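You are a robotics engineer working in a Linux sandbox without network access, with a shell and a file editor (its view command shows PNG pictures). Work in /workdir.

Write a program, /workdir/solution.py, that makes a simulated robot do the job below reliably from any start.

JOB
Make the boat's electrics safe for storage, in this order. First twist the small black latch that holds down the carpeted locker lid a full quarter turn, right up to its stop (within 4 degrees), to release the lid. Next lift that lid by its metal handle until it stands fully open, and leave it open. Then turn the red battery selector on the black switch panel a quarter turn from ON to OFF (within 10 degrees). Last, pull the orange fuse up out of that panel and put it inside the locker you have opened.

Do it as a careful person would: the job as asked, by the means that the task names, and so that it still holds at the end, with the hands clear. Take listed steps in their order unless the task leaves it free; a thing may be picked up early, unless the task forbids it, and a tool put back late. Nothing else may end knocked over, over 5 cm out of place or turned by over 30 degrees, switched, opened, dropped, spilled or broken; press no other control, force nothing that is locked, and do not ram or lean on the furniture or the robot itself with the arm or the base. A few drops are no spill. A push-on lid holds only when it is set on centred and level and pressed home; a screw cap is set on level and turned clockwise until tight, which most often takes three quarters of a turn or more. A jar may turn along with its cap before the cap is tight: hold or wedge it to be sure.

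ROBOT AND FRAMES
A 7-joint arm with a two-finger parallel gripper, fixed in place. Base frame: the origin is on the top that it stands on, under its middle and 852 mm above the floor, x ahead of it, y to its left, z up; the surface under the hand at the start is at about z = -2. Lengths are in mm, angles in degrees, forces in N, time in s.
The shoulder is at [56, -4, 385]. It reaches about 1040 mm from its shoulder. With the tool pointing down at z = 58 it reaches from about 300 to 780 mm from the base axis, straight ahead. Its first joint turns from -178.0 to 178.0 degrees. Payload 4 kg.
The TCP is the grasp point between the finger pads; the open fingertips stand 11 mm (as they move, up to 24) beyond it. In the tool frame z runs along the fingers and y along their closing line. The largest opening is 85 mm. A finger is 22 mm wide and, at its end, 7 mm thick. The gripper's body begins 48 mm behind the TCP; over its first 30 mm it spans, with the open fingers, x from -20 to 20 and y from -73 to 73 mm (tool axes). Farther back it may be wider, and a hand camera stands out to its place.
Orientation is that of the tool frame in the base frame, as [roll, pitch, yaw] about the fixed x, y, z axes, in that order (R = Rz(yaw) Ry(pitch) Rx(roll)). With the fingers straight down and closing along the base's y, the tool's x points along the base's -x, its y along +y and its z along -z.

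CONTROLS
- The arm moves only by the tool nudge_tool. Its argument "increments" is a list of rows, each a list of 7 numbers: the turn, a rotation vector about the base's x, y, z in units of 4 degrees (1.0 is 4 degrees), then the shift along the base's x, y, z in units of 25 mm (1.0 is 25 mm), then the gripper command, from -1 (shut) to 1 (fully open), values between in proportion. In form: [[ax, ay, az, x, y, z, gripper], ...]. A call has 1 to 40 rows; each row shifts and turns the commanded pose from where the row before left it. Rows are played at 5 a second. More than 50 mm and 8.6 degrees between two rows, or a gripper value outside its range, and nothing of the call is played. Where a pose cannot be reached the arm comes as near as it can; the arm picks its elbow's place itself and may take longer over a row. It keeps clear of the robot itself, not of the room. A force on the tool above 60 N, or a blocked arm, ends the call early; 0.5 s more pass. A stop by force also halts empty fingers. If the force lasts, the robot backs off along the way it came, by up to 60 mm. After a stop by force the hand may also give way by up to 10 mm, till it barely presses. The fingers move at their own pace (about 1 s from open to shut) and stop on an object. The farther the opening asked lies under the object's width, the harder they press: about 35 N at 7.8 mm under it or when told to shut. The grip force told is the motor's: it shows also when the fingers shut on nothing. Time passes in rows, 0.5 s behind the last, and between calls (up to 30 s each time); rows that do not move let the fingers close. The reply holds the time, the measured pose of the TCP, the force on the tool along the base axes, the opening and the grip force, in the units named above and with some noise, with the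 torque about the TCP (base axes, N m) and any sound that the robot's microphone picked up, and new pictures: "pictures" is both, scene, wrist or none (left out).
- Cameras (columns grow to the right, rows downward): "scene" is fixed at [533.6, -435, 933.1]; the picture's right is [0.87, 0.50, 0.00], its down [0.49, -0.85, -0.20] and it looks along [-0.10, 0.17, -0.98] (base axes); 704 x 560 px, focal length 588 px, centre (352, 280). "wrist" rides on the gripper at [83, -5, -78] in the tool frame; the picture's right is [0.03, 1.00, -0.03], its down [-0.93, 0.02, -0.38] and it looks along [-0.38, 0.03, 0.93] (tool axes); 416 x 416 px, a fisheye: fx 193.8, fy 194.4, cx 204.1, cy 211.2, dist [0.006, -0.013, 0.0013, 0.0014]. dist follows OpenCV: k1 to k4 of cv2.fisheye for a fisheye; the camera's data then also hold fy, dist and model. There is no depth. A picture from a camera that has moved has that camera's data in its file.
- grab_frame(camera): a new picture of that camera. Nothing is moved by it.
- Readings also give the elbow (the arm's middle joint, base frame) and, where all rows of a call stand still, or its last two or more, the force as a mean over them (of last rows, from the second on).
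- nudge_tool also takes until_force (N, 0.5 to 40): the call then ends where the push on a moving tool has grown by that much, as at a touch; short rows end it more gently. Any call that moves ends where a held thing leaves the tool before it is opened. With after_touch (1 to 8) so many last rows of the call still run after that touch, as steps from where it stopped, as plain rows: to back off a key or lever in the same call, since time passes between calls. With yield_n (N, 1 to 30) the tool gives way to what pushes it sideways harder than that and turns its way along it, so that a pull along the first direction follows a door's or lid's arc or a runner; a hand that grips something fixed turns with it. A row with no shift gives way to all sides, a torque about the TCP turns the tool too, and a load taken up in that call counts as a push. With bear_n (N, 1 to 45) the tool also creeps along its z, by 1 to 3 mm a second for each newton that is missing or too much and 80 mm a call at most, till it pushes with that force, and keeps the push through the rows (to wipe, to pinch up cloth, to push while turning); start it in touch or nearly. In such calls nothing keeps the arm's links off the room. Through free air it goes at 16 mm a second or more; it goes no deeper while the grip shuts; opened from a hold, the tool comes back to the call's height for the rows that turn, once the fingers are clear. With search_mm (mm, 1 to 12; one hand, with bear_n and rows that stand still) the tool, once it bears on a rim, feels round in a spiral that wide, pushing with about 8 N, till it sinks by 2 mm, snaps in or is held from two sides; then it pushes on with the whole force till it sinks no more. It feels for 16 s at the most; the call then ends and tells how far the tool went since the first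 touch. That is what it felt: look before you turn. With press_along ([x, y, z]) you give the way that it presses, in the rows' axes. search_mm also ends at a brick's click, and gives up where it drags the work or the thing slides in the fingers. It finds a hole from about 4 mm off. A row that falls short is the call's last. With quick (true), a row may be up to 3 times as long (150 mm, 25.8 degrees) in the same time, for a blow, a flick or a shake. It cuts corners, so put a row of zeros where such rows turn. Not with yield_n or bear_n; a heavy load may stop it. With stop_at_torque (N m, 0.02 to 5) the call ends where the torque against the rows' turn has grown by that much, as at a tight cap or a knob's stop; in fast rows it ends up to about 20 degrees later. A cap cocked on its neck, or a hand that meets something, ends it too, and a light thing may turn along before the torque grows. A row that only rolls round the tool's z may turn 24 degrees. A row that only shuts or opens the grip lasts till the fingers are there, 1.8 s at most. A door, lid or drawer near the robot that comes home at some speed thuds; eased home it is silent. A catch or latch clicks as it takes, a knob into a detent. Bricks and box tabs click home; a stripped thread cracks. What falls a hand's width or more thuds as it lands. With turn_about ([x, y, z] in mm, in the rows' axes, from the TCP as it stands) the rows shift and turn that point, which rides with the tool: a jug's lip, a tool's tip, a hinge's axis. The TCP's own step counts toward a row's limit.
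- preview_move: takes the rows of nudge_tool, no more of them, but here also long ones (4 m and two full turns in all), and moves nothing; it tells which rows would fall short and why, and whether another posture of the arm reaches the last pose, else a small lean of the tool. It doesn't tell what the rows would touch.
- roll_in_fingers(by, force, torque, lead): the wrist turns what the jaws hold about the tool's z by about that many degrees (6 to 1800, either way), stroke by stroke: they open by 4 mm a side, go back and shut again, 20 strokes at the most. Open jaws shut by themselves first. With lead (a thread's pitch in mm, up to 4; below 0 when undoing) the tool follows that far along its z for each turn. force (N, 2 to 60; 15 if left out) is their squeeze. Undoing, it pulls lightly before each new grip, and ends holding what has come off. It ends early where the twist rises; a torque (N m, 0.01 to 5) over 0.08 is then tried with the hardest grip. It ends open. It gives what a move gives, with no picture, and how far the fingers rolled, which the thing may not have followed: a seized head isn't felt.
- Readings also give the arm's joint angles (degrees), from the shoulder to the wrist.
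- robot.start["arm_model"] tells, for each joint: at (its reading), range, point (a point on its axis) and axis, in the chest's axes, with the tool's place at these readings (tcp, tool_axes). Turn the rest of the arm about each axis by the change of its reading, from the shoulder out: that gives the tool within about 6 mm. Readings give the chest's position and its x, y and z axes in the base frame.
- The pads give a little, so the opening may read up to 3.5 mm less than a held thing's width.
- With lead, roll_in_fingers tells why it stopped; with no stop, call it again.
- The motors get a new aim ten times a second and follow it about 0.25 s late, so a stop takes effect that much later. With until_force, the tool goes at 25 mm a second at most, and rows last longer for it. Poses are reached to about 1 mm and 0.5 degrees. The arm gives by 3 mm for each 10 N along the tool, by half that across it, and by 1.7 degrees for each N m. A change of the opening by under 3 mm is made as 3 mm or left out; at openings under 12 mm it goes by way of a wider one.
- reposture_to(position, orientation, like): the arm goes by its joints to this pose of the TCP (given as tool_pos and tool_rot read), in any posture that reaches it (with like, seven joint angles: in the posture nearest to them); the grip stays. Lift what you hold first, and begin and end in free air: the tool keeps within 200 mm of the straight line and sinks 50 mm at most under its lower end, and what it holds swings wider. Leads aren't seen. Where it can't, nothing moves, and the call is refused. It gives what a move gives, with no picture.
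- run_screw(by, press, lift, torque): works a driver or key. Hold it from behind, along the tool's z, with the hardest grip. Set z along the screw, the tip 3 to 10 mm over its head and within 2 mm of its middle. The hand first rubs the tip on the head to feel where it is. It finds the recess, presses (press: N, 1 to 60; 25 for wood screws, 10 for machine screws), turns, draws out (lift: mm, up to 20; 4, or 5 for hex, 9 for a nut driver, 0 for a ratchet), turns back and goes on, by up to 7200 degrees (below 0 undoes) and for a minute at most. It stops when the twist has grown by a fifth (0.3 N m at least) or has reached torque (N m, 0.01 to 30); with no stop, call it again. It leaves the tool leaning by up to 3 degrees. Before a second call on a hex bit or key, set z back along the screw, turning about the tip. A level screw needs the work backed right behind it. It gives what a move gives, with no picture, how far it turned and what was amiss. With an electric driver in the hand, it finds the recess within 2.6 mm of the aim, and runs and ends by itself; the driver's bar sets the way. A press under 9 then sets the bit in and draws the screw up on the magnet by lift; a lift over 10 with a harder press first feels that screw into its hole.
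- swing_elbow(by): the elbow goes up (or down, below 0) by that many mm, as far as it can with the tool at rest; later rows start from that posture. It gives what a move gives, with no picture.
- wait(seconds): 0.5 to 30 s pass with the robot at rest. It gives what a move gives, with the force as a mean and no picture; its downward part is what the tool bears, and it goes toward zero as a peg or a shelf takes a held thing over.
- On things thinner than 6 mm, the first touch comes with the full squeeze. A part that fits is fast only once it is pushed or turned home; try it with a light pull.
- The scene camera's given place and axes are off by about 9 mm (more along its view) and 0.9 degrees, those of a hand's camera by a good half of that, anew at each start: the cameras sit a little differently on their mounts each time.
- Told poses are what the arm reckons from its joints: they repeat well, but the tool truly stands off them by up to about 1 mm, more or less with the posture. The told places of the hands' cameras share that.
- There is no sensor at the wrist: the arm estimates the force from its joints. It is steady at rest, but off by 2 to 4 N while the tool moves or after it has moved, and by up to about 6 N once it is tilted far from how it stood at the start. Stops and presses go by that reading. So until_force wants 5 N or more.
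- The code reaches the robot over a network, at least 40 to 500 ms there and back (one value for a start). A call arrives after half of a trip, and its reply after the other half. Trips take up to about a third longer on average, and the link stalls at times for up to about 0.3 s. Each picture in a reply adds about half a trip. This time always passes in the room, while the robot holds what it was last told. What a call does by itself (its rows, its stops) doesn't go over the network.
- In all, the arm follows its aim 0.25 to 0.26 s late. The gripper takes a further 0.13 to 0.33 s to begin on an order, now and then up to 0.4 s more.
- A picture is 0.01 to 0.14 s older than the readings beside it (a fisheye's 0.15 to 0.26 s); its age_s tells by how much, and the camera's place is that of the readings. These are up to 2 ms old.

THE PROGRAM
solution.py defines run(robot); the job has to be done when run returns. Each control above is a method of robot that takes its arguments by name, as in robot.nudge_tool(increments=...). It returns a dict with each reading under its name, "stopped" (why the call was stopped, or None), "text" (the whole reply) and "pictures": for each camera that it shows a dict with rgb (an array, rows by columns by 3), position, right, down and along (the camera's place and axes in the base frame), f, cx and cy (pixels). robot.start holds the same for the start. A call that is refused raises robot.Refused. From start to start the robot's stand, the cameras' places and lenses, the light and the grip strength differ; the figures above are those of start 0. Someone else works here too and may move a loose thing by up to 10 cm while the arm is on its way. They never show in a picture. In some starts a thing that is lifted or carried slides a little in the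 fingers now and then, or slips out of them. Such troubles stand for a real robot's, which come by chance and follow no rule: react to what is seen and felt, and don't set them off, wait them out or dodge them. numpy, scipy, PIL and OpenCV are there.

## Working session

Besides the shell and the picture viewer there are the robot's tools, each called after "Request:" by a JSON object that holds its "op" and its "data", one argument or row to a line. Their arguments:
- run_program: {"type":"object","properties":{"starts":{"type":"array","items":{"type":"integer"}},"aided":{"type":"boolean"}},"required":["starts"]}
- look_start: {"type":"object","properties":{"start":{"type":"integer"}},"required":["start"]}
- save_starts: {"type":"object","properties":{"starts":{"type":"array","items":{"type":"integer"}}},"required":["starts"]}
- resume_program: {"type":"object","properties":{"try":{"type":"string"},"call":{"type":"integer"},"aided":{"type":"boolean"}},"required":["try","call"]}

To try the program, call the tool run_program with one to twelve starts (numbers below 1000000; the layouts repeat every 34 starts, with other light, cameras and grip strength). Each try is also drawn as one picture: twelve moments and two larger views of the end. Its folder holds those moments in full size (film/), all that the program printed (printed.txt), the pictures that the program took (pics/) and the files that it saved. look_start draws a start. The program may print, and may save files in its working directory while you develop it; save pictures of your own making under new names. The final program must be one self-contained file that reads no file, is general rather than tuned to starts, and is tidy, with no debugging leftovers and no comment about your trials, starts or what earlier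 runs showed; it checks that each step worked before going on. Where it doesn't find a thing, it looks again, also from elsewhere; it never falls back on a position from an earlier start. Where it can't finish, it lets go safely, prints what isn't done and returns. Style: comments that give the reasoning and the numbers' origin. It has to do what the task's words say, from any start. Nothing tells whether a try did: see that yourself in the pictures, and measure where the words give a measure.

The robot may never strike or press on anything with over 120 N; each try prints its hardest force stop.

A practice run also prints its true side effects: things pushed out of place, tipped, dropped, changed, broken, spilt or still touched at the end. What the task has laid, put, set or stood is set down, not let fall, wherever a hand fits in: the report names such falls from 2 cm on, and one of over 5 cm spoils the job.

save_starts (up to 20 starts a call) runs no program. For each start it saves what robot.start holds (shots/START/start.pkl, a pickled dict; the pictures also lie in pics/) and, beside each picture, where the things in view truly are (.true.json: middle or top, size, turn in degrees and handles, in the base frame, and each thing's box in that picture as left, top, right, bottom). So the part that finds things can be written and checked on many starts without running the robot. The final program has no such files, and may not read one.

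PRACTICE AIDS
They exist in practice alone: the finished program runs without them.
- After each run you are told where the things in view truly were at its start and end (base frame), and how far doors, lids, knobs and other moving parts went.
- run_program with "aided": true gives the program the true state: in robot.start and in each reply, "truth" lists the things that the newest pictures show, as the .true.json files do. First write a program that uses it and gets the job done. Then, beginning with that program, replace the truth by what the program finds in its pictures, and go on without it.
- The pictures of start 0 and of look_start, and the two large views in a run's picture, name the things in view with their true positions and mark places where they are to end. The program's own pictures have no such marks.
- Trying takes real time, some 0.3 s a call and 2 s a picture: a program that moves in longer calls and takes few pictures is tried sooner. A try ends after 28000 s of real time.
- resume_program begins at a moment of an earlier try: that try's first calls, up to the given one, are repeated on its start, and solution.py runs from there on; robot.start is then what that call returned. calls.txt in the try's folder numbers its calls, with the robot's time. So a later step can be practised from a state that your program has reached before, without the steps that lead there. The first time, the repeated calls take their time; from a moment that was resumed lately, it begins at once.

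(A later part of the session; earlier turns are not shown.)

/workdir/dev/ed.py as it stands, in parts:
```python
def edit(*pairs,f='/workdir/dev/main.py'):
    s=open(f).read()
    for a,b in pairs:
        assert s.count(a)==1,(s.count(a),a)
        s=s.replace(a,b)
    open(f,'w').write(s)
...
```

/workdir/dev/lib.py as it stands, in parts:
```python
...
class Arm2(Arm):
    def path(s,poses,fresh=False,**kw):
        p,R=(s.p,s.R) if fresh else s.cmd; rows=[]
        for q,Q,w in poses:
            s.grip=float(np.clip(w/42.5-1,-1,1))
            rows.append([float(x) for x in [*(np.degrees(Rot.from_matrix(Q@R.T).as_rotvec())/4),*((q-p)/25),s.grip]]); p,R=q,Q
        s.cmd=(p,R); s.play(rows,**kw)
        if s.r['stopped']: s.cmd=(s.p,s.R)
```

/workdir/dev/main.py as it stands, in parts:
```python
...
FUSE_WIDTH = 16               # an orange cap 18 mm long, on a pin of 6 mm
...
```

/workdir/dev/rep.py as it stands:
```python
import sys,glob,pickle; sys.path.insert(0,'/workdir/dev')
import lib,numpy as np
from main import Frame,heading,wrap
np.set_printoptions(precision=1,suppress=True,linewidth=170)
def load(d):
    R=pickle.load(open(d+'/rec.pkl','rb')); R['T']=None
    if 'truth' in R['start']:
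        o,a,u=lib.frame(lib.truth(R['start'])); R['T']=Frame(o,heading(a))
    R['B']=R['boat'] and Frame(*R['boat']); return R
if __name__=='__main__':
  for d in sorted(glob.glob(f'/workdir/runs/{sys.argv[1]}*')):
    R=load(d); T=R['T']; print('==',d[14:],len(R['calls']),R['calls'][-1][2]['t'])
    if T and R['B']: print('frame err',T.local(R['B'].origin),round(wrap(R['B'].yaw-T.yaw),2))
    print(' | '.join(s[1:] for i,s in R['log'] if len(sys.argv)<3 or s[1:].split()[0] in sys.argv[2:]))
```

```bash
cd /workdir; wc -l dev/main.py; sed -n 1,330p dev/main.py
```

```text
981 dev/main.py
"""Make the boat's electrics safe: latch, locker lid, battery selector, fuse.

The work is planned in the boat's frame: its origin is the middle of the lid's
hinge, x runs along the hinge, y from the hinge over the lid to the switch
panel, and z is up. That frame is found anew from the pictures and by touch.
Units are mm, degrees and N.
"""
from collections import namedtuple
from itertools import product

import cv2
import numpy as np
from scipy.optimize import least_squares
from scipy.spatial.transform import Rotation

X, Y, Z = np.eye(3)


def vec(*values):
    return np.array(values, float)


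def rectangle(x0, x1, y0, y1, z, bright=0):
    """The four sides of a level rectangle, as marks for match()."""
    corners = [(x0, y0, z), (x1, y0, z), (x1, y1, z), (x0, y1, z)]
    return [(corners[i - 1], corners[i], bright) for i in range(4)]


# The robot, from its description and its arm model.
OPEN = 85                     # largest opening of the jaws
CAMERA_OUT = 83               # the wrist camera sits this far along the tool's x
SHOULDER = vec(60, 0, 385)
WRIST_BACK = 309.5            # from the TCP back to the centre of the wrist
WRIST_RANGE = 250, 727        # shoulder to wrist, elbow nearly folded to nearly straight
FOOT_RADIUS = 120             # of the robot's own foot

# How the boat's fittings are built, measured in rectified wrist pictures.
# These places only say where to look: each part is then measured where it is.
LATCH_NEAR = vec(-80, 231, 0)
SELECTOR_NEAR = vec(85, 309, 0)
FUSE_NEAR = vec(105, 465, 0)
HANDLE_NEAR = vec(40, 179, 32)
LOCKER_NEAR = vec(0, 110, -18)
LID_TOP, LID_UNDERSIDE, PLATE_TOP, LOCKER_FLOOR = 2.5, -16.5, -4, -168
KNOB_MIDDLE = 26              # half height of the selector and the seated fuse
LID_STOP = 100                # the lid's angle when it stands fully open
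BAR_RADIUS = 4                # of the handle
FUSE_WIDTH = 16               # an orange cap 18 mm long, on a pin of 6 mm
CRUISE = 85                   # TCP height that clears the tallest knob by 2 cm
CARRY = 65                    # TCP height at which the fuse clears the panel by 2 cm

# Marks by which a part is known, in its own frame: (from, to, bright). A mark
# is an edge where bright is 0, else a bright line of about that half width.
LID_MARKS = [((-135, 0, LID_TOP), (135, 0, LID_TOP), 3),
             ((-135, 216, LID_TOP), (-95, 216, LID_TOP), 0),
             ((-65, 216, LID_TOP), (135, 216, LID_TOP), 0),
             ((-147, 15, LID_TOP), (-147, 205, LID_TOP), 0),
             ((147, 15, LID_TOP), (147, 205, LID_TOP), 0)]
HANDLE_MARKS = [((-41, 0, 0), (41, 0, 0), 5)]
LATCH_MARKS = rectangle(-6.3, 6.3, -39.5, 9, 8) + rectangle(-3, 3, -15, 10.5, 26)
SELECTOR_MARKS = rectangle(-5.3, 5.3, -21, 21, 39) + [((0, 7, 39), (0, 19, 39), 3)]
FUSE_MARKS = rectangle(-9, 9, -8, 8, 0) + [((10, 0, 0), (15, 0, 0), 4)]      # lying
LOCKER_MARKS = rectangle(-140, 140, -100, 100, 0, 4)

# Where a knob is pinched: how far out from its pivot, the height of the tips,
# its thickness there, and by how many degrees it can lag and stay in the pads.
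Pinch = namedtuple('Pinch', 'radius tips thickness play')
LATCH_FIN = Pinch(0, 13, 6, 14)
LATCH_TONGUE = Pinch(28, LID_TOP + 1, 14, 20)
SELECTOR_BAR = Pinch(0, 26, 11, 40)

RED, ORANGE = (-25, 22), (22, 62)     # hue ranges after white balance


class Trouble(Exception):
    """A step cannot be finished."""


# ---------------------------------------------------------------- geometry

def turn(axis, degrees):
    return Rotation.from_rotvec(axis * np.radians(degrees)).as_matrix()


def heading(v):
    return np.degrees(np.arctan2(v[1], v[0]))


def wrap(degrees):
    return (degrees + 180) % 360 - 180


def down(yaw):
    """Tool axes with the fingers straight down and the tool's x at this yaw."""
    return turn(Z, yaw) @ np.diag([1.0, -1, -1])


def tool_axes(reply):
    return Rotation.from_euler('xyz', reply['tool_rot'], degrees=True).as_matrix()


def tip_reach(opening):
    """How far the tips stand beyond the TCP: the fingers swing on 57.5 mm
    links, which gives the 11 mm (open) to 24 mm (shut) of the description."""
    return np.sqrt(57.5 ** 2 - (opening / 2 - 5.5) ** 2) - 33


def skew_in_pads(thickness, opening):
    """A bar that lags behind the turning hand lies askew, from corner to corner
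    of the 22 mm wide pads, and prises them apart: the opening tells its angle."""
    return np.degrees(np.arctan2(opening, 22) - np.arcsin(thickness / np.hypot(opening, 22)))


def in_reach(position, axes, *_):
    stretch = np.linalg.norm(position - axes[:, 2] * WRIST_BACK - SHOULDER)
    return WRIST_RANGE[0] <= stretch <= WRIST_RANGE[1]


class Frame:
    """A level frame, given by its origin and yaw in the base frame."""

    def __init__(self, origin, yaw):
        self.origin, self.yaw, self.axes = origin, yaw, turn(Z, yaw)

    def at(self, x, y, z):
        return self.origin + np.stack(np.broadcast_arrays(x, y, z), -1) @ self.axes.T

    def local(self, point):
        return (point - self.origin) @ self.axes

    def child(self, place, yaw=0):
        return Frame(self.at(*place), self.yaw + yaw)


# ------------------------------------------------------------------ vision

class View:
    """One picture with its camera. `mount` corrects the camera's told pose by
    a turn (degrees) and a shift (mm), both in the tool's axes."""

    def __init__(self, reply, camera, mount=(0,) * 6):
        self.lens, self.tool = reply['pictures'][camera], tool_axes(reply)
        self.fisheye = self.lens.get('model') == 'fisheye'
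        self.centre = vec(self.lens['cx'], self.lens['cy'])
        self.focal = vec(self.lens['f'], self.lens.get('fy', self.lens['f']))
        self.remount(mount)
        rgb = cv2.GaussianBlur(np.float32(self.lens['rgb']), (0, 0), 0.6)
        grey = rgb.mean(2)
        self.grid = np.stack(np.indices(grey.shape)[::-1], -1)
        self.clear = np.ones(grey.shape, bool)
        if camera == 'wrist':
            # Leave out the lens's dark rim (over 56 degrees off its axis) and
            # the fingers, whose tips lie at a slope of 0.65 from the camera.
            rays = self.rays(self.grid)
            in_tool = rays @ self.tool
            self.clear = ((rays @ self.axes[:, 2] > np.cos(np.radians(56)))
                          & (-in_tool[..., 0] < 0.6 * in_tool[..., 2]))
        # Differences of log brightness don't depend on the light. Red is left
        # out, so that the selector's white mark stands out.
        self.shade = np.where(self.clear, np.log(rgb[..., 1:].mean(2) + 10), np.float32('nan'))
        # The boat is mostly grey, so its median tint is the camera's cast.
        exposed = self.clear & (grey > 10) & (grey < 240)
        rgb /= np.median(rgb[exposed] / grey[exposed, None], 0)
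        hue, saturation, value = cv2.split(cv2.cvtColor(rgb / 255, cv2.COLOR_RGB2HSV))
        self.hue = wrap(hue)
        self.vivid = (saturation > 0.25) & (saturation * value > 0.09)

    def remount(self, mount):
        told = np.column_stack([self.lens[key] for key in ('right', 'down', 'along')])
        self.axes = Rotation.from_rotvec(self.tool @ np.radians(mount[:3])).as_matrix() @ told
        self.eye = self.lens['position'] + self.tool @ mount[3:]

    def distortion(self, angle):
        return 1 + np.polyval([*self.lens['dist'][::-1], 0], np.minimum(angle, 1.3) ** 2)

    def pixels(self, points):
        p = (points - self.eye) @ self.axes
        scale = 1 / p[..., 2]
        if self.fisheye:
            radius = np.hypot(p[..., 0], p[..., 1]) + 1e-9
            angle = np.arctan2(radius, p[..., 2])
            scale = angle * self.distortion(angle) / radius
        return self.centre + self.focal * p[..., :2] * scale[..., None]

    def rays(self, pixels):
        xy = (pixels - self.centre) / self.focal
        depth = np.ones_like(xy[..., :1])
        if self.fisheye:
            angle = radius = np.linalg.norm(xy, axis=-1, keepdims=True) + 1e-9
            for _ in range(5):
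                angle = radius / self.distortion(angle)
            depth = radius / np.tan(angle)
        rays = np.concatenate([xy, depth], -1) @ self.axes.T
        return rays / np.linalg.norm(rays, axis=-1, keepdims=True)

    def ground(self, pixels, height):
        """Where the pixels' rays meet the level plane at this height."""
        rays = self.rays(pixels)
        return self.eye + rays * (height - self.eye[2]) / np.minimum(rays[..., 2:], -1e-3)

    def sample(self, points):
        """Log brightness at a grid of points; NaN where they aren't in view."""
        return cv2.remap(self.shade, np.float32(self.pixels(points)), None,
                         cv2.INTER_LINEAR, borderValue=np.nan)

    def blobs(self, hues):
        """The pixels of each patch of a colour that lies wholly in view. The
        convex hull fills in glare and markings."""
        mask = np.uint8(self.vivid & (self.hue > hues[0]) & (self.hue < hues[1]))
        mask = cv2.morphologyEx(mask, cv2.MORPH_CLOSE, np.ones((3, 3), np.uint8))
        found = []
        for contour in cv2.findContours(mask, cv2.RETR_LIST, cv2.CHAIN_APPROX_SIMPLE)[0]:
            if cv2.contourArea(contour, oriented=True) < -15:     # neither hole nor speck
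                inside = cv2.fillConvexPoly(mask * 0, cv2.convexHull(contour), 1) > 0
                if self.clear[inside].all():
                    found.append(self.grid[inside])
        return found


class Patch:
    """A blob laid on a level plane, as the ellipse with the same moments."""

    def __init__(self, view, blob, height):
        points = view.ground(blob, height)
        self.centre = points.mean(0)
        self.width, self.length = 4 * np.sqrt(np.abs(np.linalg.eigvalsh(np.cov(points[:, :2].T))))

    # Blur and slanted views make the 42 mm disc and the 16 x 18 mm cap look larger.
    def fits_selector(self):
        return self.width > 32 and self.length < 65

    def fits_fuse(self):
        return 11 < self.width < 27 and self.length < 38


def find_panel(view, level):
    """The boat's frame, roughly, from a red disc and an orange spot at the
    right distance from each other; None if there is no such pair."""
    reds, oranges = ([Patch(view, blob, level + KNOB_MIDDLE) for blob in view.blobs(hues)]
                     for hues in (RED, ORANGE))
    span = FUSE_NEAR - SELECTOR_NEAR
    best, boat = 0.12, None       # a tenth is what a poor height guess can cost
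    for red in filter(Patch.fits_selector, reds):
        for orange in filter(Patch.fits_fuse, oranges):
            seen = orange.centre - red.centre
            error = abs(np.linalg.norm(seen) / np.linalg.norm(span) - 1)
            if error < best:
                middle = Frame(red.centre + seen / 2, heading(seen) - heading(span))
                best, boat = error, middle.child(-SELECTOR_NEAR - span / 2 - Z * KNOB_MIDDLE)
    return boat


def carpet_matches(first, second, plane, slack):
    """Pixel pairs that show the same bit of carpet in two views. `plane` is a
    1 mm grid on the lid; 32 mm squares of it are sought within `slack` mm."""
    one, two = (cv2.GaussianBlur(m, (5, 5), 1) - cv2.GaussianBlur(m, (15, 15), 4)
                for m in (first.sample(plane), second.sample(plane)))
    pairs = []
    for r in range(30, plane.shape[0] - 62, 16):
        for c in range(30, plane.shape[1] - 62, 16):
            square = np.s_[r:r + 32, c:c + 32]
            if np.isnan(one[square] + two[square]).any():
                continue
            around = np.nan_to_num(two[r - slack:r + 32 + slack, c - slack:c + 32 + slack])
            likeness = cv2.matchTemplate(around, one[square], cv2.TM_CCOEFF_NORMED)
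            likeness = cv2.resize(likeness, None, fx=5, fy=5, interpolation=cv2.INTER_CUBIC)
            _, peak, _, where = cv2.minMaxLoc(likeness)
            if peak > 0.5:
                dx, dy = (vec(*where) - 2) / 5 - slack
                point = plane[r + 16, c + 16]
                shift = dx * (plane[0, 1] - plane[0, 0]) + dy * (plane[1, 0] - plane[0, 0])
                pairs.append((first.pixels(point), second.pixels(point + shift)))
    return np.reshape(pairs, (-1, 2, 2))


def calibrate(views, boat):
    """The wrist camera's told pose is some 5 mm and 0.5 degrees off, too much
    for a 6 mm fin. The error turns with the hand, so views of the flat carpet
    at different yaws agree only with the right mount and carpet height.
    Returns both, or None if the views cannot be made to agree."""
    # Unknown: the mount but for its z, the height, and the far smaller error
    # of the arm's own pose in each view. `spread` is how large each may be.
    guess = np.r_[np.zeros(5), boat.origin[2] + LID_TOP, np.zeros(6 * len(views))]
    spread = np.r_[[0.5] * 3, 5, 5, np.inf, ([0.05] * 3 + [0.25] * 3) * len(views)]
    x, y = np.meshgrid(np.arange(-165, 166), np.arange(-15, 215))

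    def gaps(values):
        """In pixels, roughly: in mm, a nearer carpet would always fit better."""
        for view, own in zip(views, values[6:].reshape(-1, 6)):
            view.remount(np.r_[values[:5], 0] + own)
        distance = np.mean([view.eye[2] for view in views]) - values[5]
        return np.vstack([a.ground(p[:, 0], values[5]) - b.ground(p[:, 1], values[5])
                          for a, b, p in matches])[:, :2] * views[0].focal / distance

    for slack in (30, 4):
        plane = boat.at(x, y, guess[5] - boat.origin[2])
        matches = [(a, b, carpet_matches(a, b, plane, slack))
                   for i, a in enumerate(views) for b in views[:i]]
        guess = least_squares(lambda values: np.r_[gaps(values).ravel() / 0.5, values / spread],
                              guess, loss='soft_l1', max_nfev=100).x
    agreeing = np.linalg.norm(gaps(guess), axis=1) < 1
    print('#cal', guess[:6].round(1), agreeing.sum(), len(agreeing))
    if agreeing.sum() < max(20, len(agreeing) / 2):
        return None
    return np.r_[guess[:5], 0], guess[5]


def match(views, marks, origins, yaw):
    """How well a part's marks show at each of the origins, from 0 to 1."""
    axes, total, weights = turn(Z, yaw), 0, 0
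    for start, end, bright in marks:
        along = axes @ (vec(*end) - start)
        length = np.linalg.norm(along)
        side = np.cross(Z, along) / length * (bright or 1.5)
        points = origins[:, None] + np.linspace(start, end, int(min(length / 2, 40))) @ axes.T
        for view in views:
            middle = view.sample(points)
            steps = np.nan_to_num([middle - view.sample(points + way) for way in (side, -side)])
            # Contrast saturates, so that one glint cannot outvote an outline. An
            # edge may show as a step either way or, where it is bevelled, as a line.
            if bright:
                shows = np.tanh(steps.min(0) / 0.3).mean(1)
            else:
                shows = np.abs(np.tanh(steps / 0.15).mean(2)).mean(0)
            # Noise along a mark averages out with the root of its length.
            total = total + np.sqrt(length) * shows
            weights += np.sqrt(length)
    return total / weights
```

```bash
cd /workdir; sed -n 330,680p dev/main.py
```

```text
def locate(views, marks, near, window, yaws):
    """The frame within `window` mm of `near`, and turned from it by one of the
    evenly spaced `yaws`, where the marks show best, and its match()."""
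    yaw_step = yaws[1] - yaws[0] if len(yaws) > 1 else 0
    for step in (1, 0.25):
        grid = np.arange(-window, window + step / 2, step)
        origins = near.at(*np.meshgrid(grid, grid), 0).reshape(-1, 3)
        scores = np.array([match(views, marks, origins, near.yaw + yaw) for yaw in yaws])
        i, j = np.unravel_index(scores.argmax(), scores.shape)
        near = Frame(origins[j], near.yaw + yaws[i])
        window, yaws = min(window, 1), np.unique(np.linspace(-yaw_step, yaw_step, 9))
    return near, scores.max()


def triangulate_fuse(first, second):
    """Places where two views agree on an orange thing of the fuse's size."""
    for one in first.blobs(ORANGE):
        for two in second.blobs(ORANGE):
            a, b = first.rays(one.mean(0)), second.rays(two.mean(0))
            s, t = np.linalg.lstsq(np.column_stack([a, -b]), second.eye - first.eye, rcond=None)[0]
            p, q = first.eye + s * a, second.eye + t * b
            if (s > 0 and np.linalg.norm(p - q) < 5 and Patch(first, one, p[2]).fits_fuse()
                    and Patch(second, two, p[2]).fits_fuse()):
                yield q


# --------------------------------------------------------------------- arm

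class Arm:
    """Moves by absolute poses: (position, axes, opening) in the base frame."""

    def __init__(self, robot):
        self.robot, self.reply, self.opening = robot, robot.start, OPEN
        self.aim = self.position, self.axes

    @property
    def position(self):
        return vec(*self.reply['tool_pos'])

    @property
    def axes(self):
        return tool_axes(self.reply)

    @property
    def width(self):
        return self.reply['gripper_width']

    def follow(self, poses, **options):
        """Play one row for each pose. False if the arm stopped on the way."""
        rows = []
        for position, axes, self.opening in poses:
            spin = np.degrees(Rotation.from_matrix(axes @ self.aim[1].T).as_rotvec())
            shift = position - self.aim[0]
            rows.append(np.r_[spin / 4, shift / 25, 2 * self.opening / OPEN - 1].tolist())
            self.aim = position, axes
        for i in range(0, len(rows), 40):
            self.reply = self.robot.nudge_tool(increments=rows[i:i + 40], **options)
            if self.reply['stopped']:
                self.aim = self.position, self.axes
                return False
        return True

    def move(self, position, axes=None, step=30, **options):
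        """Go straight. Starting from the measured pose takes out the arm's lag."""
        start, turned = self.aim = self.position, self.axes
        spin = Rotation.from_matrix((turned if axes is None else axes) @ turned.T).as_rotvec()
        n = 1 + int(max(np.linalg.norm(position - start) / step,
                        np.degrees(np.linalg.norm(spin)) / 7))
        return self.follow([(start + (position - start) * k,
                             Rotation.from_rotvec(spin * k).as_matrix() @ turned, self.opening)
                            for k in np.arange(1, n + 1) / n], **options)

    def rise(self, height):
        return self.position[2] > height - 2 or self.move(vec(*self.position[:2], height))

    def swing(self, position, yaw):
        """Go up, round the shoulder and down, with the fingers pointing down.
        False if the tool does not arrive."""
        if not self.rise(position[2]):
            return False
        self.aim = self.position, self.axes
        here, there = self.position - SHOULDER, position - SHOULDER
        start = vec(np.hypot(*here[:2]), heading(here), heading(self.axes[:, 0]))
        out, sweep = np.hypot(*there[:2]) - start[0], heading(there) - start[1]
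        # The last joint makes up the rest of the turn, the way that ends in its range.
        joint = self.reply['joint angles'][6]
        spin = sweep + wrap(joint + yaw - start[2] - sweep) - joint
        n = 1 + int(max(np.hypot(out, np.radians(sweep) * (start[0] + max(out, 0))) / 35,
                        abs(spin) / 7))
        poses = [(SHOULDER + turn(Z, bearing) @ vec(radius, 0, here[2]), down(facing), self.opening)
                 for radius, bearing, facing
                 in np.linspace(start, start + (out, sweep, spin), n + 1)[1:]]
        return (self.follow(poses) and self.move(position, down(yaw))
                and np.linalg.norm(self.position - position) < 5
                and abs(wrap(heading(self.axes[:, 0]) - yaw)) < 3)

    def travel(self, position, yaw):
        """swing(), and if that falls short without a stop, as at a joint's limit,
        once more from an elbow-up posture. That is taken 300 mm up, clear of the
        raised lid even if the tool sags by the 50 mm that it may."""
        if self.swing(position, yaw):
            return True
        if self.reply['stopped'] or not self.rise(300):
            return False
        self.reply = self.robot.reposture_to(
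            position=[*position[:2].tolist(), 300], orientation=[180, 0, float(wrap(yaw))],
            like=[float(heading(position - SHOULDER)), 30, 0, 100, 0, 50, 0])
        return self.swing(position, yaw)

    def feel_down(self, lowest):
        """Sink until something is touched. The force reading drifts by nearly
        the 5 N asked, so a touch counts only when it comes twice at one height."""
        last = np.inf
        for _ in range(6):
            if self.move(vec(*self.position[:2], lowest), step=2, until_force=5):
                return False
            if abs(last - self.position[2]) < 1.5:
                return True
            last = self.position[2]
        return False

    def jaws(self, opening):
        self.follow([(*self.aim, opening)])

    def picture(self, cameras):
        """A still row first: a picture is up to 0.26 s older than its pose."""
        self.follow([(*self.aim, self.opening)], pictures=cameras)
        return self.reply


# --------------------------------------------------------- the lid's path

# A hand that pinches the handle turns with the lid and is out of reach before
# the lid balances. So one finger is hooked under the bar instead. While the
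# lid is heavy the finger is rolled to bear on its stiff edge; as the lid gets
# light it rolls onto its back, and the other finger passes over the lid's
# edge. The rows keep that finger and the knuckles clear of lid and handle legs.
#             lid lean skew roll depth opening gap
HOOK = np.array([[0, 44, 24, 70, 11, 85, 1.5],
                 [5, 44, 24, 70, 11, 85, -1],
                 [20, 45, 24, 69, 11, 85, -1],
                 [45, 46, 24, 68, 11, 85, -1],
                 [60, 59, 24, 62, 9, 85, 0],
                 [64, 64, 19, 48, 10.5, 82, 0],
                 [67, 69, 14, 35, 12, 78, 0],
                 [70, 75, 7, 17, 17, 69, 0],
                 [73, 81, 0, 0, 22, 60, 0],
                 [79, 91, 0, 0, 18, 38, 0],
                 [86, 91, 0, 0, 11, 38, 0],
                 [91, 91, 0, 0, 11, 38, 0],
                 [LID_STOP, LID_STOP, 0, 0, 11, 38, 0]])
STEEPEST_HOOK = 106           # leaning further, the finger binds between bar and lid


def hook_pose(boat, bar, lid, lean, skew, roll, depth, opening, gap):
    """The pose with the +y finger under the handle, the lid being at angle
    `lid`. The tool leans from the lid's normal about the hinge, is skewed
    sideways and rolled; its tip is `depth` past the bar and `gap` under it."""
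    leaning = turn(X, -lean)
    axes = leaning @ turn(Y, -skew) @ down(0) @ turn(Z, roll)
    to_bar = leaning @ -Y
    back = vec(0, opening / 2 + 7, tip_reach(opening) - depth)
    # Corners of the finger's section: the 22 x 7 mm pad and its narrower backing.
    corners = vec((11, 0, 0), (-11, 0, 0), (7.5, 6, 0), (-7.5, 6, 0))
    stand_off = BAR_RADIUS + gap + (corners @ axes.T @ to_bar).max()
    lifted = boat.axes @ turn(X, lid)
    return boat.origin + lifted @ (bar - to_bar * stand_off - axes @ back), lifted @ axes, opening


def hook_keys(boat, bar):
    """HOOK in steps of at most 2.5 degrees of lid and 4 of roll. The tool leans
    further where that brings it in reach; the list ends where that won't do."""
    keys = [HOOK[0]]
    for start, end in zip(HOOK, HOOK[1:]):
        n = int(np.ceil(max(4, (end[0] - start[0]) / (2.5 if end[0] <= 60 else 1))))
        for key in np.linspace(start, end, n + 1)[1:]:
            while not in_reach(*hook_pose(boat, bar, *key)):
                key[1] += 0.1
                if key[1] > STEEPEST_HOOK:
                    return keys
            keys.append(key)
    return keys


def press_pose(boat, lid, lean, x, y, z):
    """The pose with the -y fingertip at (x, y, z) of the lid, leaning at least
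    by `lean` and as much more as the reach asks."""
    opening = HOOK[-1, 5]
    tip = boat.at(*turn(X, lid) @ vec(x, y, z))
    for more in np.arange(0, 45, 0.1):
        axes = boat.axes @ turn(X, lid - lean - more) @ down(0)
        position = tip - axes @ vec(0, -opening / 2, tip_reach(opening))
        if in_reach(position, axes):
            break
    return position, axes, opening


# ------------------------------------------------------ room for the hand

FUSE_OPENING = 36             # also clears the pin, 15 mm from the cap's middle
# The hand at that opening, as faces across the tool's z: (x from, x to, half
# span in y, z) of its tips, knuckles, body, camera, wrist and forearm.
HAND = [(-11, 11, 31, 23), (-20, 20, 50, -15), (-20, 20, 68, -45),
        (50, 112, 28, -64), (-46, 46, 46, -78), (-46, 112, 46, -130), (-55, 55, 55, -200)]
# The boat: (x from, x to, y from, y to, top); later entries lie over earlier ones.
RELIEF = [(-999, 999, -999, 999, -18),            # deck
          (-132, 132, 18, 202, LOCKER_FLOOR),
          (-999, 999, 246, 999, PLATE_TOP),
          (177, 999, -999, 999, 6),               # side deck
          (15, 155, 270, 489, 12),                # switch panel
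          (64, 106, 288, 330, 39),                # selector
          (96, 120, 372, 435, 38),                # lamp switches
          (95, 115, 455, 475, 21),                # the fuse's socket
          (-91, -40, 224, 238, 26),               # turned latch
          (-150, 150, -60, 18, 220),              # raised lid
          (0, 170, 562, 999, 18),                 # rivet setter behind the panel: its base
          (40, 125, 605, 999, 230)]               # and its column


def relief(x, y):
    top = np.zeros(np.shape(x))
    for x0, x1, y0, y1, z in RELIEF:
        top = np.where((x0 < x) & (x < x1) & (y0 < y) & (y < y1), z, top)
    return top


class Grasp:
    """A pose of the hand, in the boat's frame, with its pads round `centre`."""

    def __init__(self, centre, support, yaw, pitch, slide):
        self.yaw, self.axes = yaw, down(yaw) @ turn(Y, pitch)
        across, _, fingers = self.axes.T
        # The lower corner of the 22 mm wide tips ends 2.5 mm over the support.
        tips = support + 2.5 + 11 * abs(across[2])
        middle = centre + down(yaw)[:, 0] * slide
        self.place = middle + fingers * ((tips - centre[2]) / fingers[2] - tip_reach(FUSE_WIDTH))
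        self.above = vec(*self.place[:2], CRUISE)
        # From here, upright, the hand tilts into place about its wrist.
        self.upright = self.above - fingers * (1, 1, 0) * WRIST_BACK

    def possible(self, boat, margin):
        """Whether the arm reaches it, with `margin` mm of room round the hand."""
        hand = np.vstack([np.stack(np.meshgrid(np.linspace(x0 - margin, x1 + margin, 12),
                                               np.linspace(-half - margin, half + margin, 12),
                                               z), -1) for x0, x1, half, z in HAND]).reshape(-1, 3)
        for place, axes in ((self.place, self.axes), (self.upright, down(self.yaw))):
            x, y, z = (place + hand @ axes.T).T
            if (not in_reach(boat.at(*place), boat.axes @ axes) or (z < relief(x, y)).any()
                    or np.linalg.norm(boat.at(x, y, z)[:, :2], axis=1).min() < FOOT_RADIUS):
                return False
        return True


def plan_grasp(boat, centre, along, failed):
    """The best grasp of the fuse, whose axis, if it lies, is at yaw `along`; or
    None. Yaws like those that have `failed` come last."""
    if np.linalg.norm(centre - FUSE_NEAR - Z * KNOB_MIDDLE) < 8:
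        along = -90               # seated and round: keep the fingers off the switches
    # The cap's middle is 8 mm (lying) to 15 mm (standing) over what it rests on,
    # give or take the pictures' error, which grows to 8 mm in the locker's depth.
    support = np.clip(relief(*centre[:2]), centre[2] - 23, centre[2])

    def cost(option):
        """By its side is best, by its ends next; then upright, centred and roomy."""
        off, pitch, slide, higher, margin = option
        askew = abs((off + 90) % 180 - 90)
        # Tips above its axis slide off its round side, but still hold its flat ends.
        hold = 115 - askew if higher > 5 else min(askew, 115 - askew)
        return (hold + abs(pitch) + 2 * abs(slide) + 5 * higher + 45 / margin
                + 60 * sum(abs(wrap(along + off - yaw)) < 25 for yaw in failed))

    options = product(range(0, 360, 15), (0, -15, 15, -30, 30), (0, -3, 3, -7, 7),
                      (0, 4, 8.5), (7, 3, 1))
    for off, pitch, slide, higher, margin in sorted(options, key=cost):
        grasp = Grasp(centre, support + higher, along + off, pitch, slide)
        if grasp.possible(boat, margin):
            return grasp
    return None


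# --------------------------------------------------------------------- job

class Job:
    def __init__(self, robot):
        self.arm = Arm(robot)
        self.mount = np.zeros(6)
        self.boat = self.bar = self.locker = None

    def hover(self, place, yaw):
        """Bring the TCP to a place and yaw of the boat's frame."""
        if not self.arm.travel(self.boat.at(*place), self.boat.yaw + yaw):
            raise Trouble(f"the arm did not get there ({self.arm.reply['stopped']})")

    def look(self, x, y, yaw, height=CRUISE):
        """A wrist view with the camera straight over (x, y) of the boat."""
        self.hover(vec(x, y, height) - turn(Z, yaw) @ X * CAMERA_OUT, yaw)
        return View(self.arm.picture('wrist'), 'wrist', self.mount)

    # Finding the boat

    def find_boat(self):
        """Spot the panel from afar and confirm it from close by. If it is
        hidden, swing the arm aside, which also gives the wrist a new view.
        The panel is about level with the robot's foot, at z = 0."""
        home = self.arm.position
        for swing in (0, -25, 25, -50, 50):
            if swing:
                spot = turn(Z, swing) @ home
                self.arm.travel(spot, heading(spot))
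                self.arm.picture('both')
            reply = self.arm.reply
            for camera in ('scene', 'wrist'):
                self.boat = find_panel(View(reply, camera), 0)
                if self.boat:
                    view = self.look(*(SELECTOR_NEAR + FUSE_NEAR)[:2] / 2, 0, 150)
                    self.boat = find_panel(view, 0)
                    if self.boat:
                        return view
        raise Trouble('the switch panel is nowhere to be seen')

    def survey(self):
        """Fix the camera's mount, the hinge, the handle and the boat's height."""
        panel = self.find_boat()
        for shift in (0, 20, -20):
            views = [self.look(x + shift, y, yaw, height + shift) for x, y, yaw, height
                     in ((60, 130, 0, 110), (-50, 130, 0, 110),
                         (-40, 150, -180, 110), (0, 90, -90, 140))]
            result = calibrate(views, self.boat)
            if result is None:
                continue
            self.mount, lid_top = result
            panel.remount(self.mount)
            rough = find_panel(panel, lid_top - LID_TOP)
            if rough is None:
                continue
            boat, lid_seen = locate(views, LID_MARKS, rough, 12, np.arange(-2, 2.1, 0.5))
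            handle, handle_seen = locate(views, HANDLE_MARKS, boat.child(HANDLE_NEAR), 15, [0])
            print('#lid', round(lid_seen, 2), round(handle_seen, 2), boat.local(handle.origin).round(1))
            if lid_seen > 0.1 and handle_seen > 0.15:
                self.boat, self.bar = boat, boat.local(handle.origin)
                return self.feel_height()
        raise Trouble('the locker lid and its handle were not recognised')

    def feel_height(self):
        """No turn of the hand shows how high its camera sits. A touch on the
        bare plate beside the latch does, and corrects boat and mount alike."""
        x, y, _ = LATCH_NEAR + Y * 55
        self.arm.jaws(30)
        height = PLATE_TOP + tip_reach(30)
        self.hover((x, y, height + 25), -90)
```

```bash
cd /workdir; sed -n 680,1000p dev/main.py; cat dev/ed.py; cat dev/wrap.py
```

```text
        self.hover((x, y, height + 25), -90)
        expected = self.boat.origin[2] + height
        if not self.arm.feel_down(expected - 25):
            raise Trouble('the deck plate was not felt where it was seen')
        error = self.arm.position[2] - expected
        self.boat = self.boat.child(Z * error)
        self.mount[5] = -error

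    # Latch and selector

    def see_latch(self, lift):
        """The latch's pivot and its angle from shut, or None. It is black on
        dark, so two views are used, each right over one place of its tongue."""
        views = [self.look(*(LATCH_NEAR + turn(Z, yaw) @ X * 15)[:2], yaw, 70 + lift)
                 for yaw in (0, -90)]
        latch, seen = locate(views, LATCH_MARKS, self.boat.child(LATCH_NEAR), 8,
                             np.arange(-9, 100, 3))
        print('#latch', round(seen, 2), self.boat.local(latch.origin).round(1), round(latch.yaw - self.boat.yaw, 1))
        if seen < 0.35:
            return None
        return self.boat.local(latch.origin), latch.yaw - self.boat.yaw

    def see_selector(self, lift):
        """The selector's pivot, from its disc (top at z = 22), and its angle
        from ON, from its bar and white mark; or None. OFF is printed 90
        degrees anticlockwise from ON."""
        view = self.look(*SELECTOR_NEAR[:2], -45, CRUISE + lift)
        for blob in view.blobs(RED):
            disc = Patch(view, blob, self.boat.origin[2] + 22)
            pivot = self.boat.local(disc.centre) * (1, 1, 0)
            if disc.fits_selector() and np.linalg.norm(pivot - SELECTOR_NEAR) < 30:
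                knob, seen = locate([view], SELECTOR_MARKS, self.boat.child(pivot), 2,
                                    np.arange(-45, 136, 3))
                print('#sel', round(seen, 2), pivot.round(1), round(knob.yaw - self.boat.yaw, 1))
                if seen > 0.3:
                    return pivot, knob.yaw - self.boat.yaw
        return None

    def twist(self, pivot, angle, pinch):
        """Pinch a knob's bar from above and turn it anticlockwise from `angle`
        to its stop at 90 degrees. True if that stop was felt."""
        arm, boat = self.arm, self.boat

        def pose(turned):
            out = turn(Z, turned) @ vec(0, -pinch.radius, pinch.tips + tip_reach(pinch.thickness))
            return boat.at(*pivot + out), down(boat.yaw + turned - 90)

        arm.jaws(30)
        self.hover(boat.local(pose(angle)[0]) + Z * 30, angle - 90)
        reached, at_stop = angle, False
        if arm.move(*pose(angle), step=5, until_force=8):
            arm.jaws(0)
            gripped = arm.width
            while (abs(gripped - pinch.thickness) < 3 and not at_stop
                   and angle - reached < pinch.play and reached < 100):
                # Long strokes at first, then 3 degrees at a time to feel for the stop.
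                stroke = np.clip(82 - reached, 3, 21)
                sweep = np.linspace(angle, angle + stroke, int(stroke / 4) + 2)[1:]
                if not arm.follow([(*pose(turned), 0) for turned in sweep]):
                    break
                before, angle = reached, sweep[-1]
                reached = (wrap(heading(arm.axes[:, 0]) - boat.yaw + 90)
                           - skew_in_pads(gripped, arm.width))
                print('#tw', round(angle), round(reached, 1), arm.width, arm.reply['wrist_torque'][2], round(np.linalg.norm(arm.reply['contact_force'])), round(arm.reply['grasp_force']))
                at_stop = reached > 87 and reached - before < 1.5
            arm.jaws(arm.width + 15)
        arm.rise(boat.origin[2] + CRUISE)
        return at_stop

    def quarter_turn(self, name, see, tolerance, pinches):
        """Look, turn, and look again, until stop and picture both say it's done."""
        at_stop = False
        for lift in (0, 0, 20, 10, 35, 0, 20, 10):    # other heights move the glare
            found = see(lift)
            if found is None:
                continue
            if at_stop and abs(found[1] - 90) < tolerance:
                return
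            if not pinches:
                break
            at_stop = self.twist(*found, pinches.pop(0))
        raise Trouble(f'the {name} was not seen and felt to reach its stop')

    # The job allows 4 and 10 degrees, less the pictures' error of 1 to 2.

    def release_latch(self):
        """A latch too stiff for the pads on its short fin is led round by its tongue."""
        self.quarter_turn('latch', self.see_latch, 3, [LATCH_FIN, LATCH_TONGUE] * 2)

    def switch_off(self):
        self.quarter_turn('selector', self.see_selector, 8, [SELECTOR_BAR] * 3)

    # Lid

    def lift_lid(self):
        """Hook the handle and swing the lid up. True if its stop was felt."""
        arm, boat = self.arm, self.boat
        bar = self.bar + X * 2        # the skewed finger's middle between the legs
        keys = hook_keys(boat, bar)
        poses = [hook_pose(boat, bar, *key) for key in keys]
        inside, axes, _ = poses[0]
        outside = inside - axes[:, 2] * 25
        arm.jaws(OPEN)
        if not (arm.move(outside + Z * 50, axes) and arm.move(outside, axes, until_force=10)):
            return False
        # A lid takes 36 N at the most: beyond that, something is holding it.
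        if not (arm.move(inside, axes, step=3, until_force=8)
                and arm.follow(poses[1:], until_force=40)):
            # Lower it again the way it came, rather than let it fall.
            nearest = np.argmin([np.linalg.norm(pose[0] - arm.position) for pose in poses])
            arm.follow(poses[nearest::-1])
            arm.move(outside, axes, step=5)
            return False
        print('#hook', keys[-1][:2].round(1))
        return self.seat_lid(*keys[-1][:2])

    def seat_lid(self, lid, lean):
        """Draw the hook out, so that the other finger comes to lie on the lid
        right behind the handle, and ease the lid against its stop with that."""
        arm, boat = self.arm, self.boat

        def fingertip():
            return boat.local(arm.position + arm.axes @ vec(0, -arm.width / 2, tip_reach(arm.width)))

        spot = vec(self.bar[0], self.bar[1] + 13, LID_UNDERSIDE)
        start, end = (lid, lean, *turn(X, -lid) @ fingertip()), (lid - 1, lean, *spot)
        arm.follow([press_pose(boat, *key) for key in np.linspace(start, end, 9)[1:]])
        # Drift of the force reading or a stiff hinge may end a push early: the
        # stop is where a firmer push gets no further.
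        felt, lid, last = False, lid - 1, -np.inf
        for force in (5, 6, 9, 14, 20, 28):
            if arm.follow([press_pose(boat, angle, lean, *spot) for angle
                           in np.arange(lid + 0.5, LID_STOP + 6, 0.5)], until_force=force):
                break
            lid = heading(fingertip()[1:]) - heading(spot[1:])
            print('#seat', force, round(lid, 1))
            felt, last = lid > LID_STOP - 2 and lid - last < 0.7, lid
            if felt:
                break
        arm.move(arm.position - arm.axes[:, 2] * 15, step=5)
        arm.move(arm.position + boat.axes @ turn(X, LID_STOP) @ vec(0, 35, -4), step=8)
        return felt

    def open_lid(self):
        for _ in range(3):
            felt = self.lift_lid()
            # Straighten up well in front of the lid and over its edge.
            self.arm.rise(self.boat.origin[2] + 120)
            self.arm.move(self.boat.at(20, 150, 250), down(self.boat.yaw))
            for height in (170, 200):
                view = self.look(*LOCKER_NEAR[:2] + (0, 10), 0, height)
                locker, seen = locate([view], LOCKER_MARKS, self.boat.child(LOCKER_NEAR), 10, [0])
                print('#locker', round(seen, 2), self.boat.local(locker.origin).round(1))
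                if seen > 0.2:
                    if not felt:
                        raise Trouble('the lid is up, but its stop was not felt')
                    self.locker = self.boat.local(locker.origin)
                    return
        raise Trouble('the lid did not come up')

    # Fuse

    def sight_fuse(self, spot, height):
        """Place and yaw of the fuse nearest to `spot`, from two views 45 mm
        apart, the second from right above; or None."""
        # The hand keeps clear of the raised lid and of what stands behind the panel.
        nearest = np.clip(spot[:2], (-260, LOCKER_NEAR[1]), (320, FUSE_NEAR[1]))
        for x, y in np.linspace(nearest, (0, 300), 12):
            if in_reach(self.boat.at(x - CAMERA_OUT, y, height), down(0)):
                break
        # Over the locker, neither view may be from behind its wall.
        views = [self.look(x, y + aside, 0, height) for aside in (45 if y < 150 else -45, 0)]
        for view in views:        # the rivet setter's wooden base is nearly as orange
            under = self.boat.local(view.ground(view.grid, self.boat.origin[2] + PLATE_TOP))
            view.vivid[(under[..., 1] > 558) & (np.abs(under[..., 0] - 100) < 115)] = False
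        found = [p for p in map(self.boat.local, triangulate_fuse(*views))
                 if LOCKER_FLOOR - 20 < p[2] < 60]
        print('#fuse', height, [p.round(1) for p in found])
        if not found:
            return None
        centre = min(found, key=lambda p: np.linalg.norm(p[:2] - spot[:2]))
        outline, _ = locate(views, FUSE_MARKS, self.boat.child(centre), 2, np.arange(0, 360, 10))
        return centre, outline.yaw - self.boat.yaw

    def find_fuse(self, near):
        """Look closely at `near`; failing that, from higher up there and over
        locker, plate, panel and decks, and then closely at what shows."""
        fuse = self.sight_fuse(near, CRUISE)
        if fuse and np.linalg.norm(fuse[0][:2] - near[:2]) < 10:
            return fuse
        for spot in (near, self.locker, (-130, 420), (80, 380), (180, 420), (180, 200),
                     (-230, 170), (-260, 420)):
            rough = fuse or self.sight_fuse(spot, 2 * CRUISE)
            fuse = rough and self.sight_fuse(rough[0], CRUISE)
            if fuse:
                return fuse
        raise Trouble('the fuse is nowhere to be seen')

    def holding(self):
        if self.arm.opening > 0:
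            return False
        self.arm.jaws(0)          # lets emptied fingers finish closing
        return self.arm.width > FUSE_WIDTH / 2

    def pick_fuse(self, grasp):
        """Take the fuse and draw it straight up. True if it came along."""
        arm, boat = self.arm, self.boat
        target, axes = boat.at(*grasp.place), boat.axes @ grasp.axes
        arm.jaws(FUSE_OPENING)
        self.hover(grasp.upright, grasp.yaw)
        if arm.move(boat.at(*grasp.above), axes) and arm.move(target + Z * 30, axes, until_force=12):
            if not arm.move(target, axes, step=3, until_force=8):
                arm.move(arm.position + Z * 3)    # the tips come forward as they shut
            while arm.position[2] < target[2] + 7:    # any higher, the pads would miss it
                arm.jaws(0)
                # Up on the socket, a grip 3 mm too wide has caught its fixed collar.
                on_collar = grasp.place[2] > 42 and arm.width > FUSE_WIDTH + 1.8
                if not on_collar and (arm.move(arm.position + Z * 25, step=3) or not self.holding()):
                    break
                arm.jaws(FUSE_OPENING)
                arm.move(arm.position + Z * 3)
        arm.rise(boat.origin[2] + CARRY)
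        arm.move(vec(*boat.at(*grasp.upright)[:2], arm.position[2]), down(boat.yaw + grasp.yaw))
        return self.holding()

    def put_fuse(self):
        """Carry the held fuse low over the deck and down into the locker, and set
        it on the floor. False if it is lost on the way."""
        arm, boat = self.arm, self.boat
        start = boat.local(arm.position)
        if start[1] > LATCH_NEAR[1]:      # take the bare lane between panel and latch
            start = vec(-12, start[1] - 20, start[2])
        # Just inside the rim, the fuse, which hangs 34 mm under the TCP, starts to
        # sink. The hand is centred in the locker, camera and all, before it follows.
        rim = vec(*np.clip(start, self.locker - X * 110, self.locker + (110, 80, 0))[:2], 50)
        mouth = self.locker - X * 45
        way = [start, rim, mouth, vec(*mouth[:2], LOCKER_FLOOR + 55)]
        poses = [(boat.at(*place), down(boat.yaw), 0) for a, b in zip(way, way[1:])
                 for place in np.linspace(a, b, 2 + int(np.linalg.norm(b - a) / 30))[1:]]
        arrived = arm.travel(boat.at(*start), boat.yaw) and arm.follow(poses)
        if not self.holding():
            return False
        if not arrived:
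            raise Trouble('the way into the locker is blocked')
        return self.set_down()

    def set_down(self):
        """Lower what is held until it stands, and only then open. True if so."""
        arm = self.arm
        if not (arm.feel_down(self.boat.origin[2] + LOCKER_FLOOR) and self.holding()):
            return False
        arm.jaws(FUSE_OPENING)
        arm.move(arm.position + Z * 30, step=8)
        return True

    def stow_fuse(self):
        """Look, pick and put until the fuse is seen where it was set down. One
        that has slipped from the fingers is sought and taken up again."""
        near, put, failed = FUSE_NEAR, False, []
        for _ in range(8):
            centre, along = self.find_fuse(near)
            x, y, z = centre - self.locker
            inside = abs(x) < 140 and abs(y) < 100 and z < -50
            if inside and put:
                return
            grasp = plan_grasp(self.boat, centre, along, failed)
            if inside and (grasp is None or len(failed) > 2):
                print('The fuse slipped and fell into the locker; it is left where it lies.')
                return
            if grasp is None:
                raise Trouble('the fuse lies where the hand cannot take it')
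            if self.pick_fuse(grasp):
                put, failed = self.put_fuse(), []
            else:
                put, failed = False, failed + [grasp.yaw]
            near = self.boat.local(self.arm.position)
            print('#put', grasp.place.round(1), round(grasp.yaw), put, near.round())
        raise Trouble('the fuse keeps slipping from the fingers')

    def let_go(self):
        """Leave nothing in the hand, and the hand clear of the boat."""
        if self.boat is not None:
            if self.holding():
                self.set_down()
            self.arm.rise(self.boat.origin[2] + CRUISE)


def run(robot):
    job = Job(robot)
    steps = [('find the locker and the panel', job.survey),
             ('turn the latch', job.release_latch),
             ('open the lid', job.open_lid),
             ('turn the battery selector off', job.switch_off),
             ('put the fuse in the locker', job.stow_fuse)]
    for i, (_, step) in enumerate(steps):
        try:
            step()
        except (Trouble, robot.Refused) as reason:
            print(f"Stopped: {reason}. Not done: {'; '.join(name for name, _ in steps[i:])}.")
            job.let_go()
            return
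    print('Done: latch released, lid open, battery off, fuse in the locker.')
def edit(*pairs,f='/workdir/dev/main.py'):
    s=open(f).read()
    for a,b in pairs:
        assert s.count(a)==1,(s.count(a),a)
        s=s.replace(a,b)
    open(f,'w').write(s)
def between(a,b,new,f='/workdir/dev/main.py'):
    s=open(f).read(); i=s.index(a); j=s.index(b,i) if b else len(s)
    open(f,'w').write(s[:i]+new+s[j:])


# ---- dev wrapper
import pickle as _pk, builtins as _b, traceback as _tb
_LOG=[]; _CALLS=[]; _JOB=[]
def print(*a):
    s=' '.join(map(str,a)); _LOG.append((len(_CALLS),s))
    if not s.startswith('#'): _b.print(s)
class _Rec:
    def __init__(s,r): s.r=r; s.start=r.start; s.Refused=r.Refused
    def __getattr__(s,n):
        def f(**k):
            rep=getattr(s.r,n)(**k); _CALLS.append((n,k,dict(rep))); return rep
        return f
_run=run; _init=Job.__init__
def _i(s,r): _init(s,r); _JOB.append(s)
Job.__init__=_i
def run(robot):
    try: _run(_Rec(robot))
    except Exception: _b.print(_tb.format_exc()[-700:])
    j=_JOB[0]
    _pk.dump(dict(start=dict(robot.start),calls=_CALLS,log=_LOG,boat=j.boat and (j.boat.origin,j.boat.yaw),mount=j.mount,bar=j.bar),open('rec.pkl','wb'))
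```

```bash
cd /workdir; cp dev/main.py dev/main_bak_ctx5.py; python - <<'E'
import sys; sys.path.insert(0,'dev')
from ed import *
edit(("""    # Blur and slanted views make the 42 mm disc and the 16 x 18 mm cap look larger.
    def fits_selector(self):
        return self.width > 32 and self.length < 65

    def fits_fuse(self):
        return 11 < self.width < 27 and self.length < 38
""","""    def fits_selector(self):
        \"\"\"Blur and slanted views make its 42 mm disc look larger.\"\"\"
        return self.width > 32 and self.length < 65

    def fits_fuse(self):
        \"\"\"The same goes for the 16 x 18 mm cap, of which half may be hidden.\"\"\"
        return FUSE_WIDTH / 2 < self.width < 27 and self.length < 38
"""),
("""    # The job allows 4 and 10 degrees, less the pictures' error of 1 to 2.

""",""),
('''        """Look, turn, and look again, until stop and picture both say it's done."""
''','''        """Look, turn, and look again, until stop and picture both say it's done.
        `tolerance` is what the job allows, less the picture's error of 1 to 2 degrees."""
'''))
E
cat dev/mkdrop.py; python dev/mkdrop.py 024_start26 103 9 "[.3,.5,.2]"; ls; ls runs 2>/dev/null | tail -5
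```

```text
import sys; sys.path.insert(0,'/workdir/dev')
from rep import *
R=load('/workdir/runs/'+sys.argv[1]); i=[i for i,s in R['log'] if s.startswith('#sel')][-1]; print('resume at',i)
src=open('/workdir/dev/main.py').read()+f'''
def run(robot):
    j=Job(robot); j.boat=B=Frame(np.array({R['boat'][0].tolist()}),{R['boat'][1]}); j.mount=np.array({R['mount'].tolist()}); j.locker=LOCKER_NEAR; arm=j.arm; arm.opening=25
    rng=np.random.default_rng({sys.argv[2]}); near=FUSE_NEAR
    def tr():
        for c in _CALLS[::-1]:
            for t in c[2]['truth']:
                if t['name']=='orange fuse': return B.local(np.array(t['centre'])).round().astype(int).tolist(),t['tilt']
    W=np.array([(105,465,62),(105,465,73),(-12,445,73),(-12,190,50)],float)
    for n in range({sys.argv[3]}):
        failed=[]; c0=len(_CALLS)
        while True:
            c,al=j.find_fuse(near); g=plan_grasp(B,c,al,failed); t=tr()
            if g is None: print(n,'nograsp',t,c.round(),round(al)); return
            ok=j.pick_fuse(g); print(n,t,c.round().astype(int),round(wrap(g.yaw-al)),round(g.axes[2,0],2),ok,arm.width,len(_CALLS)-c0)
            near=B.local(arm.position)
            if ok: break
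            failed.append(g.yaw)
            if len(failed)>3: return
        k=rng.choice(3,p={sys.argv[4]}); f=rng.uniform(0,1 if k<2 else .95); p=W[k]+(W[k+1]-W[k])*f; d=(W[k+1]-W[k])/np.linalg.norm(W[k+1]-W[k])*[1,1,0]
        yaw=[-90,-90+90*f,0][k]
        if arm.travel(B.at(*(p-d*50)),B.yaw+yaw):
            arm.follow([(B.at(*(p+d*(12*m-50))),arm.axes,0 if m<2 else 30) for m in range(1,9)])
        near=B.local(arm.position)
    j.stow_fuse()
'''+open('/workdir/dev/wrap.py').read()
open('/workdir/solution.py','w').write(src)
resume at 85
dev
pics
runs
shots
solution.py
start0
025_start8
026_start31
027_start21
028_start26
029_start28
```

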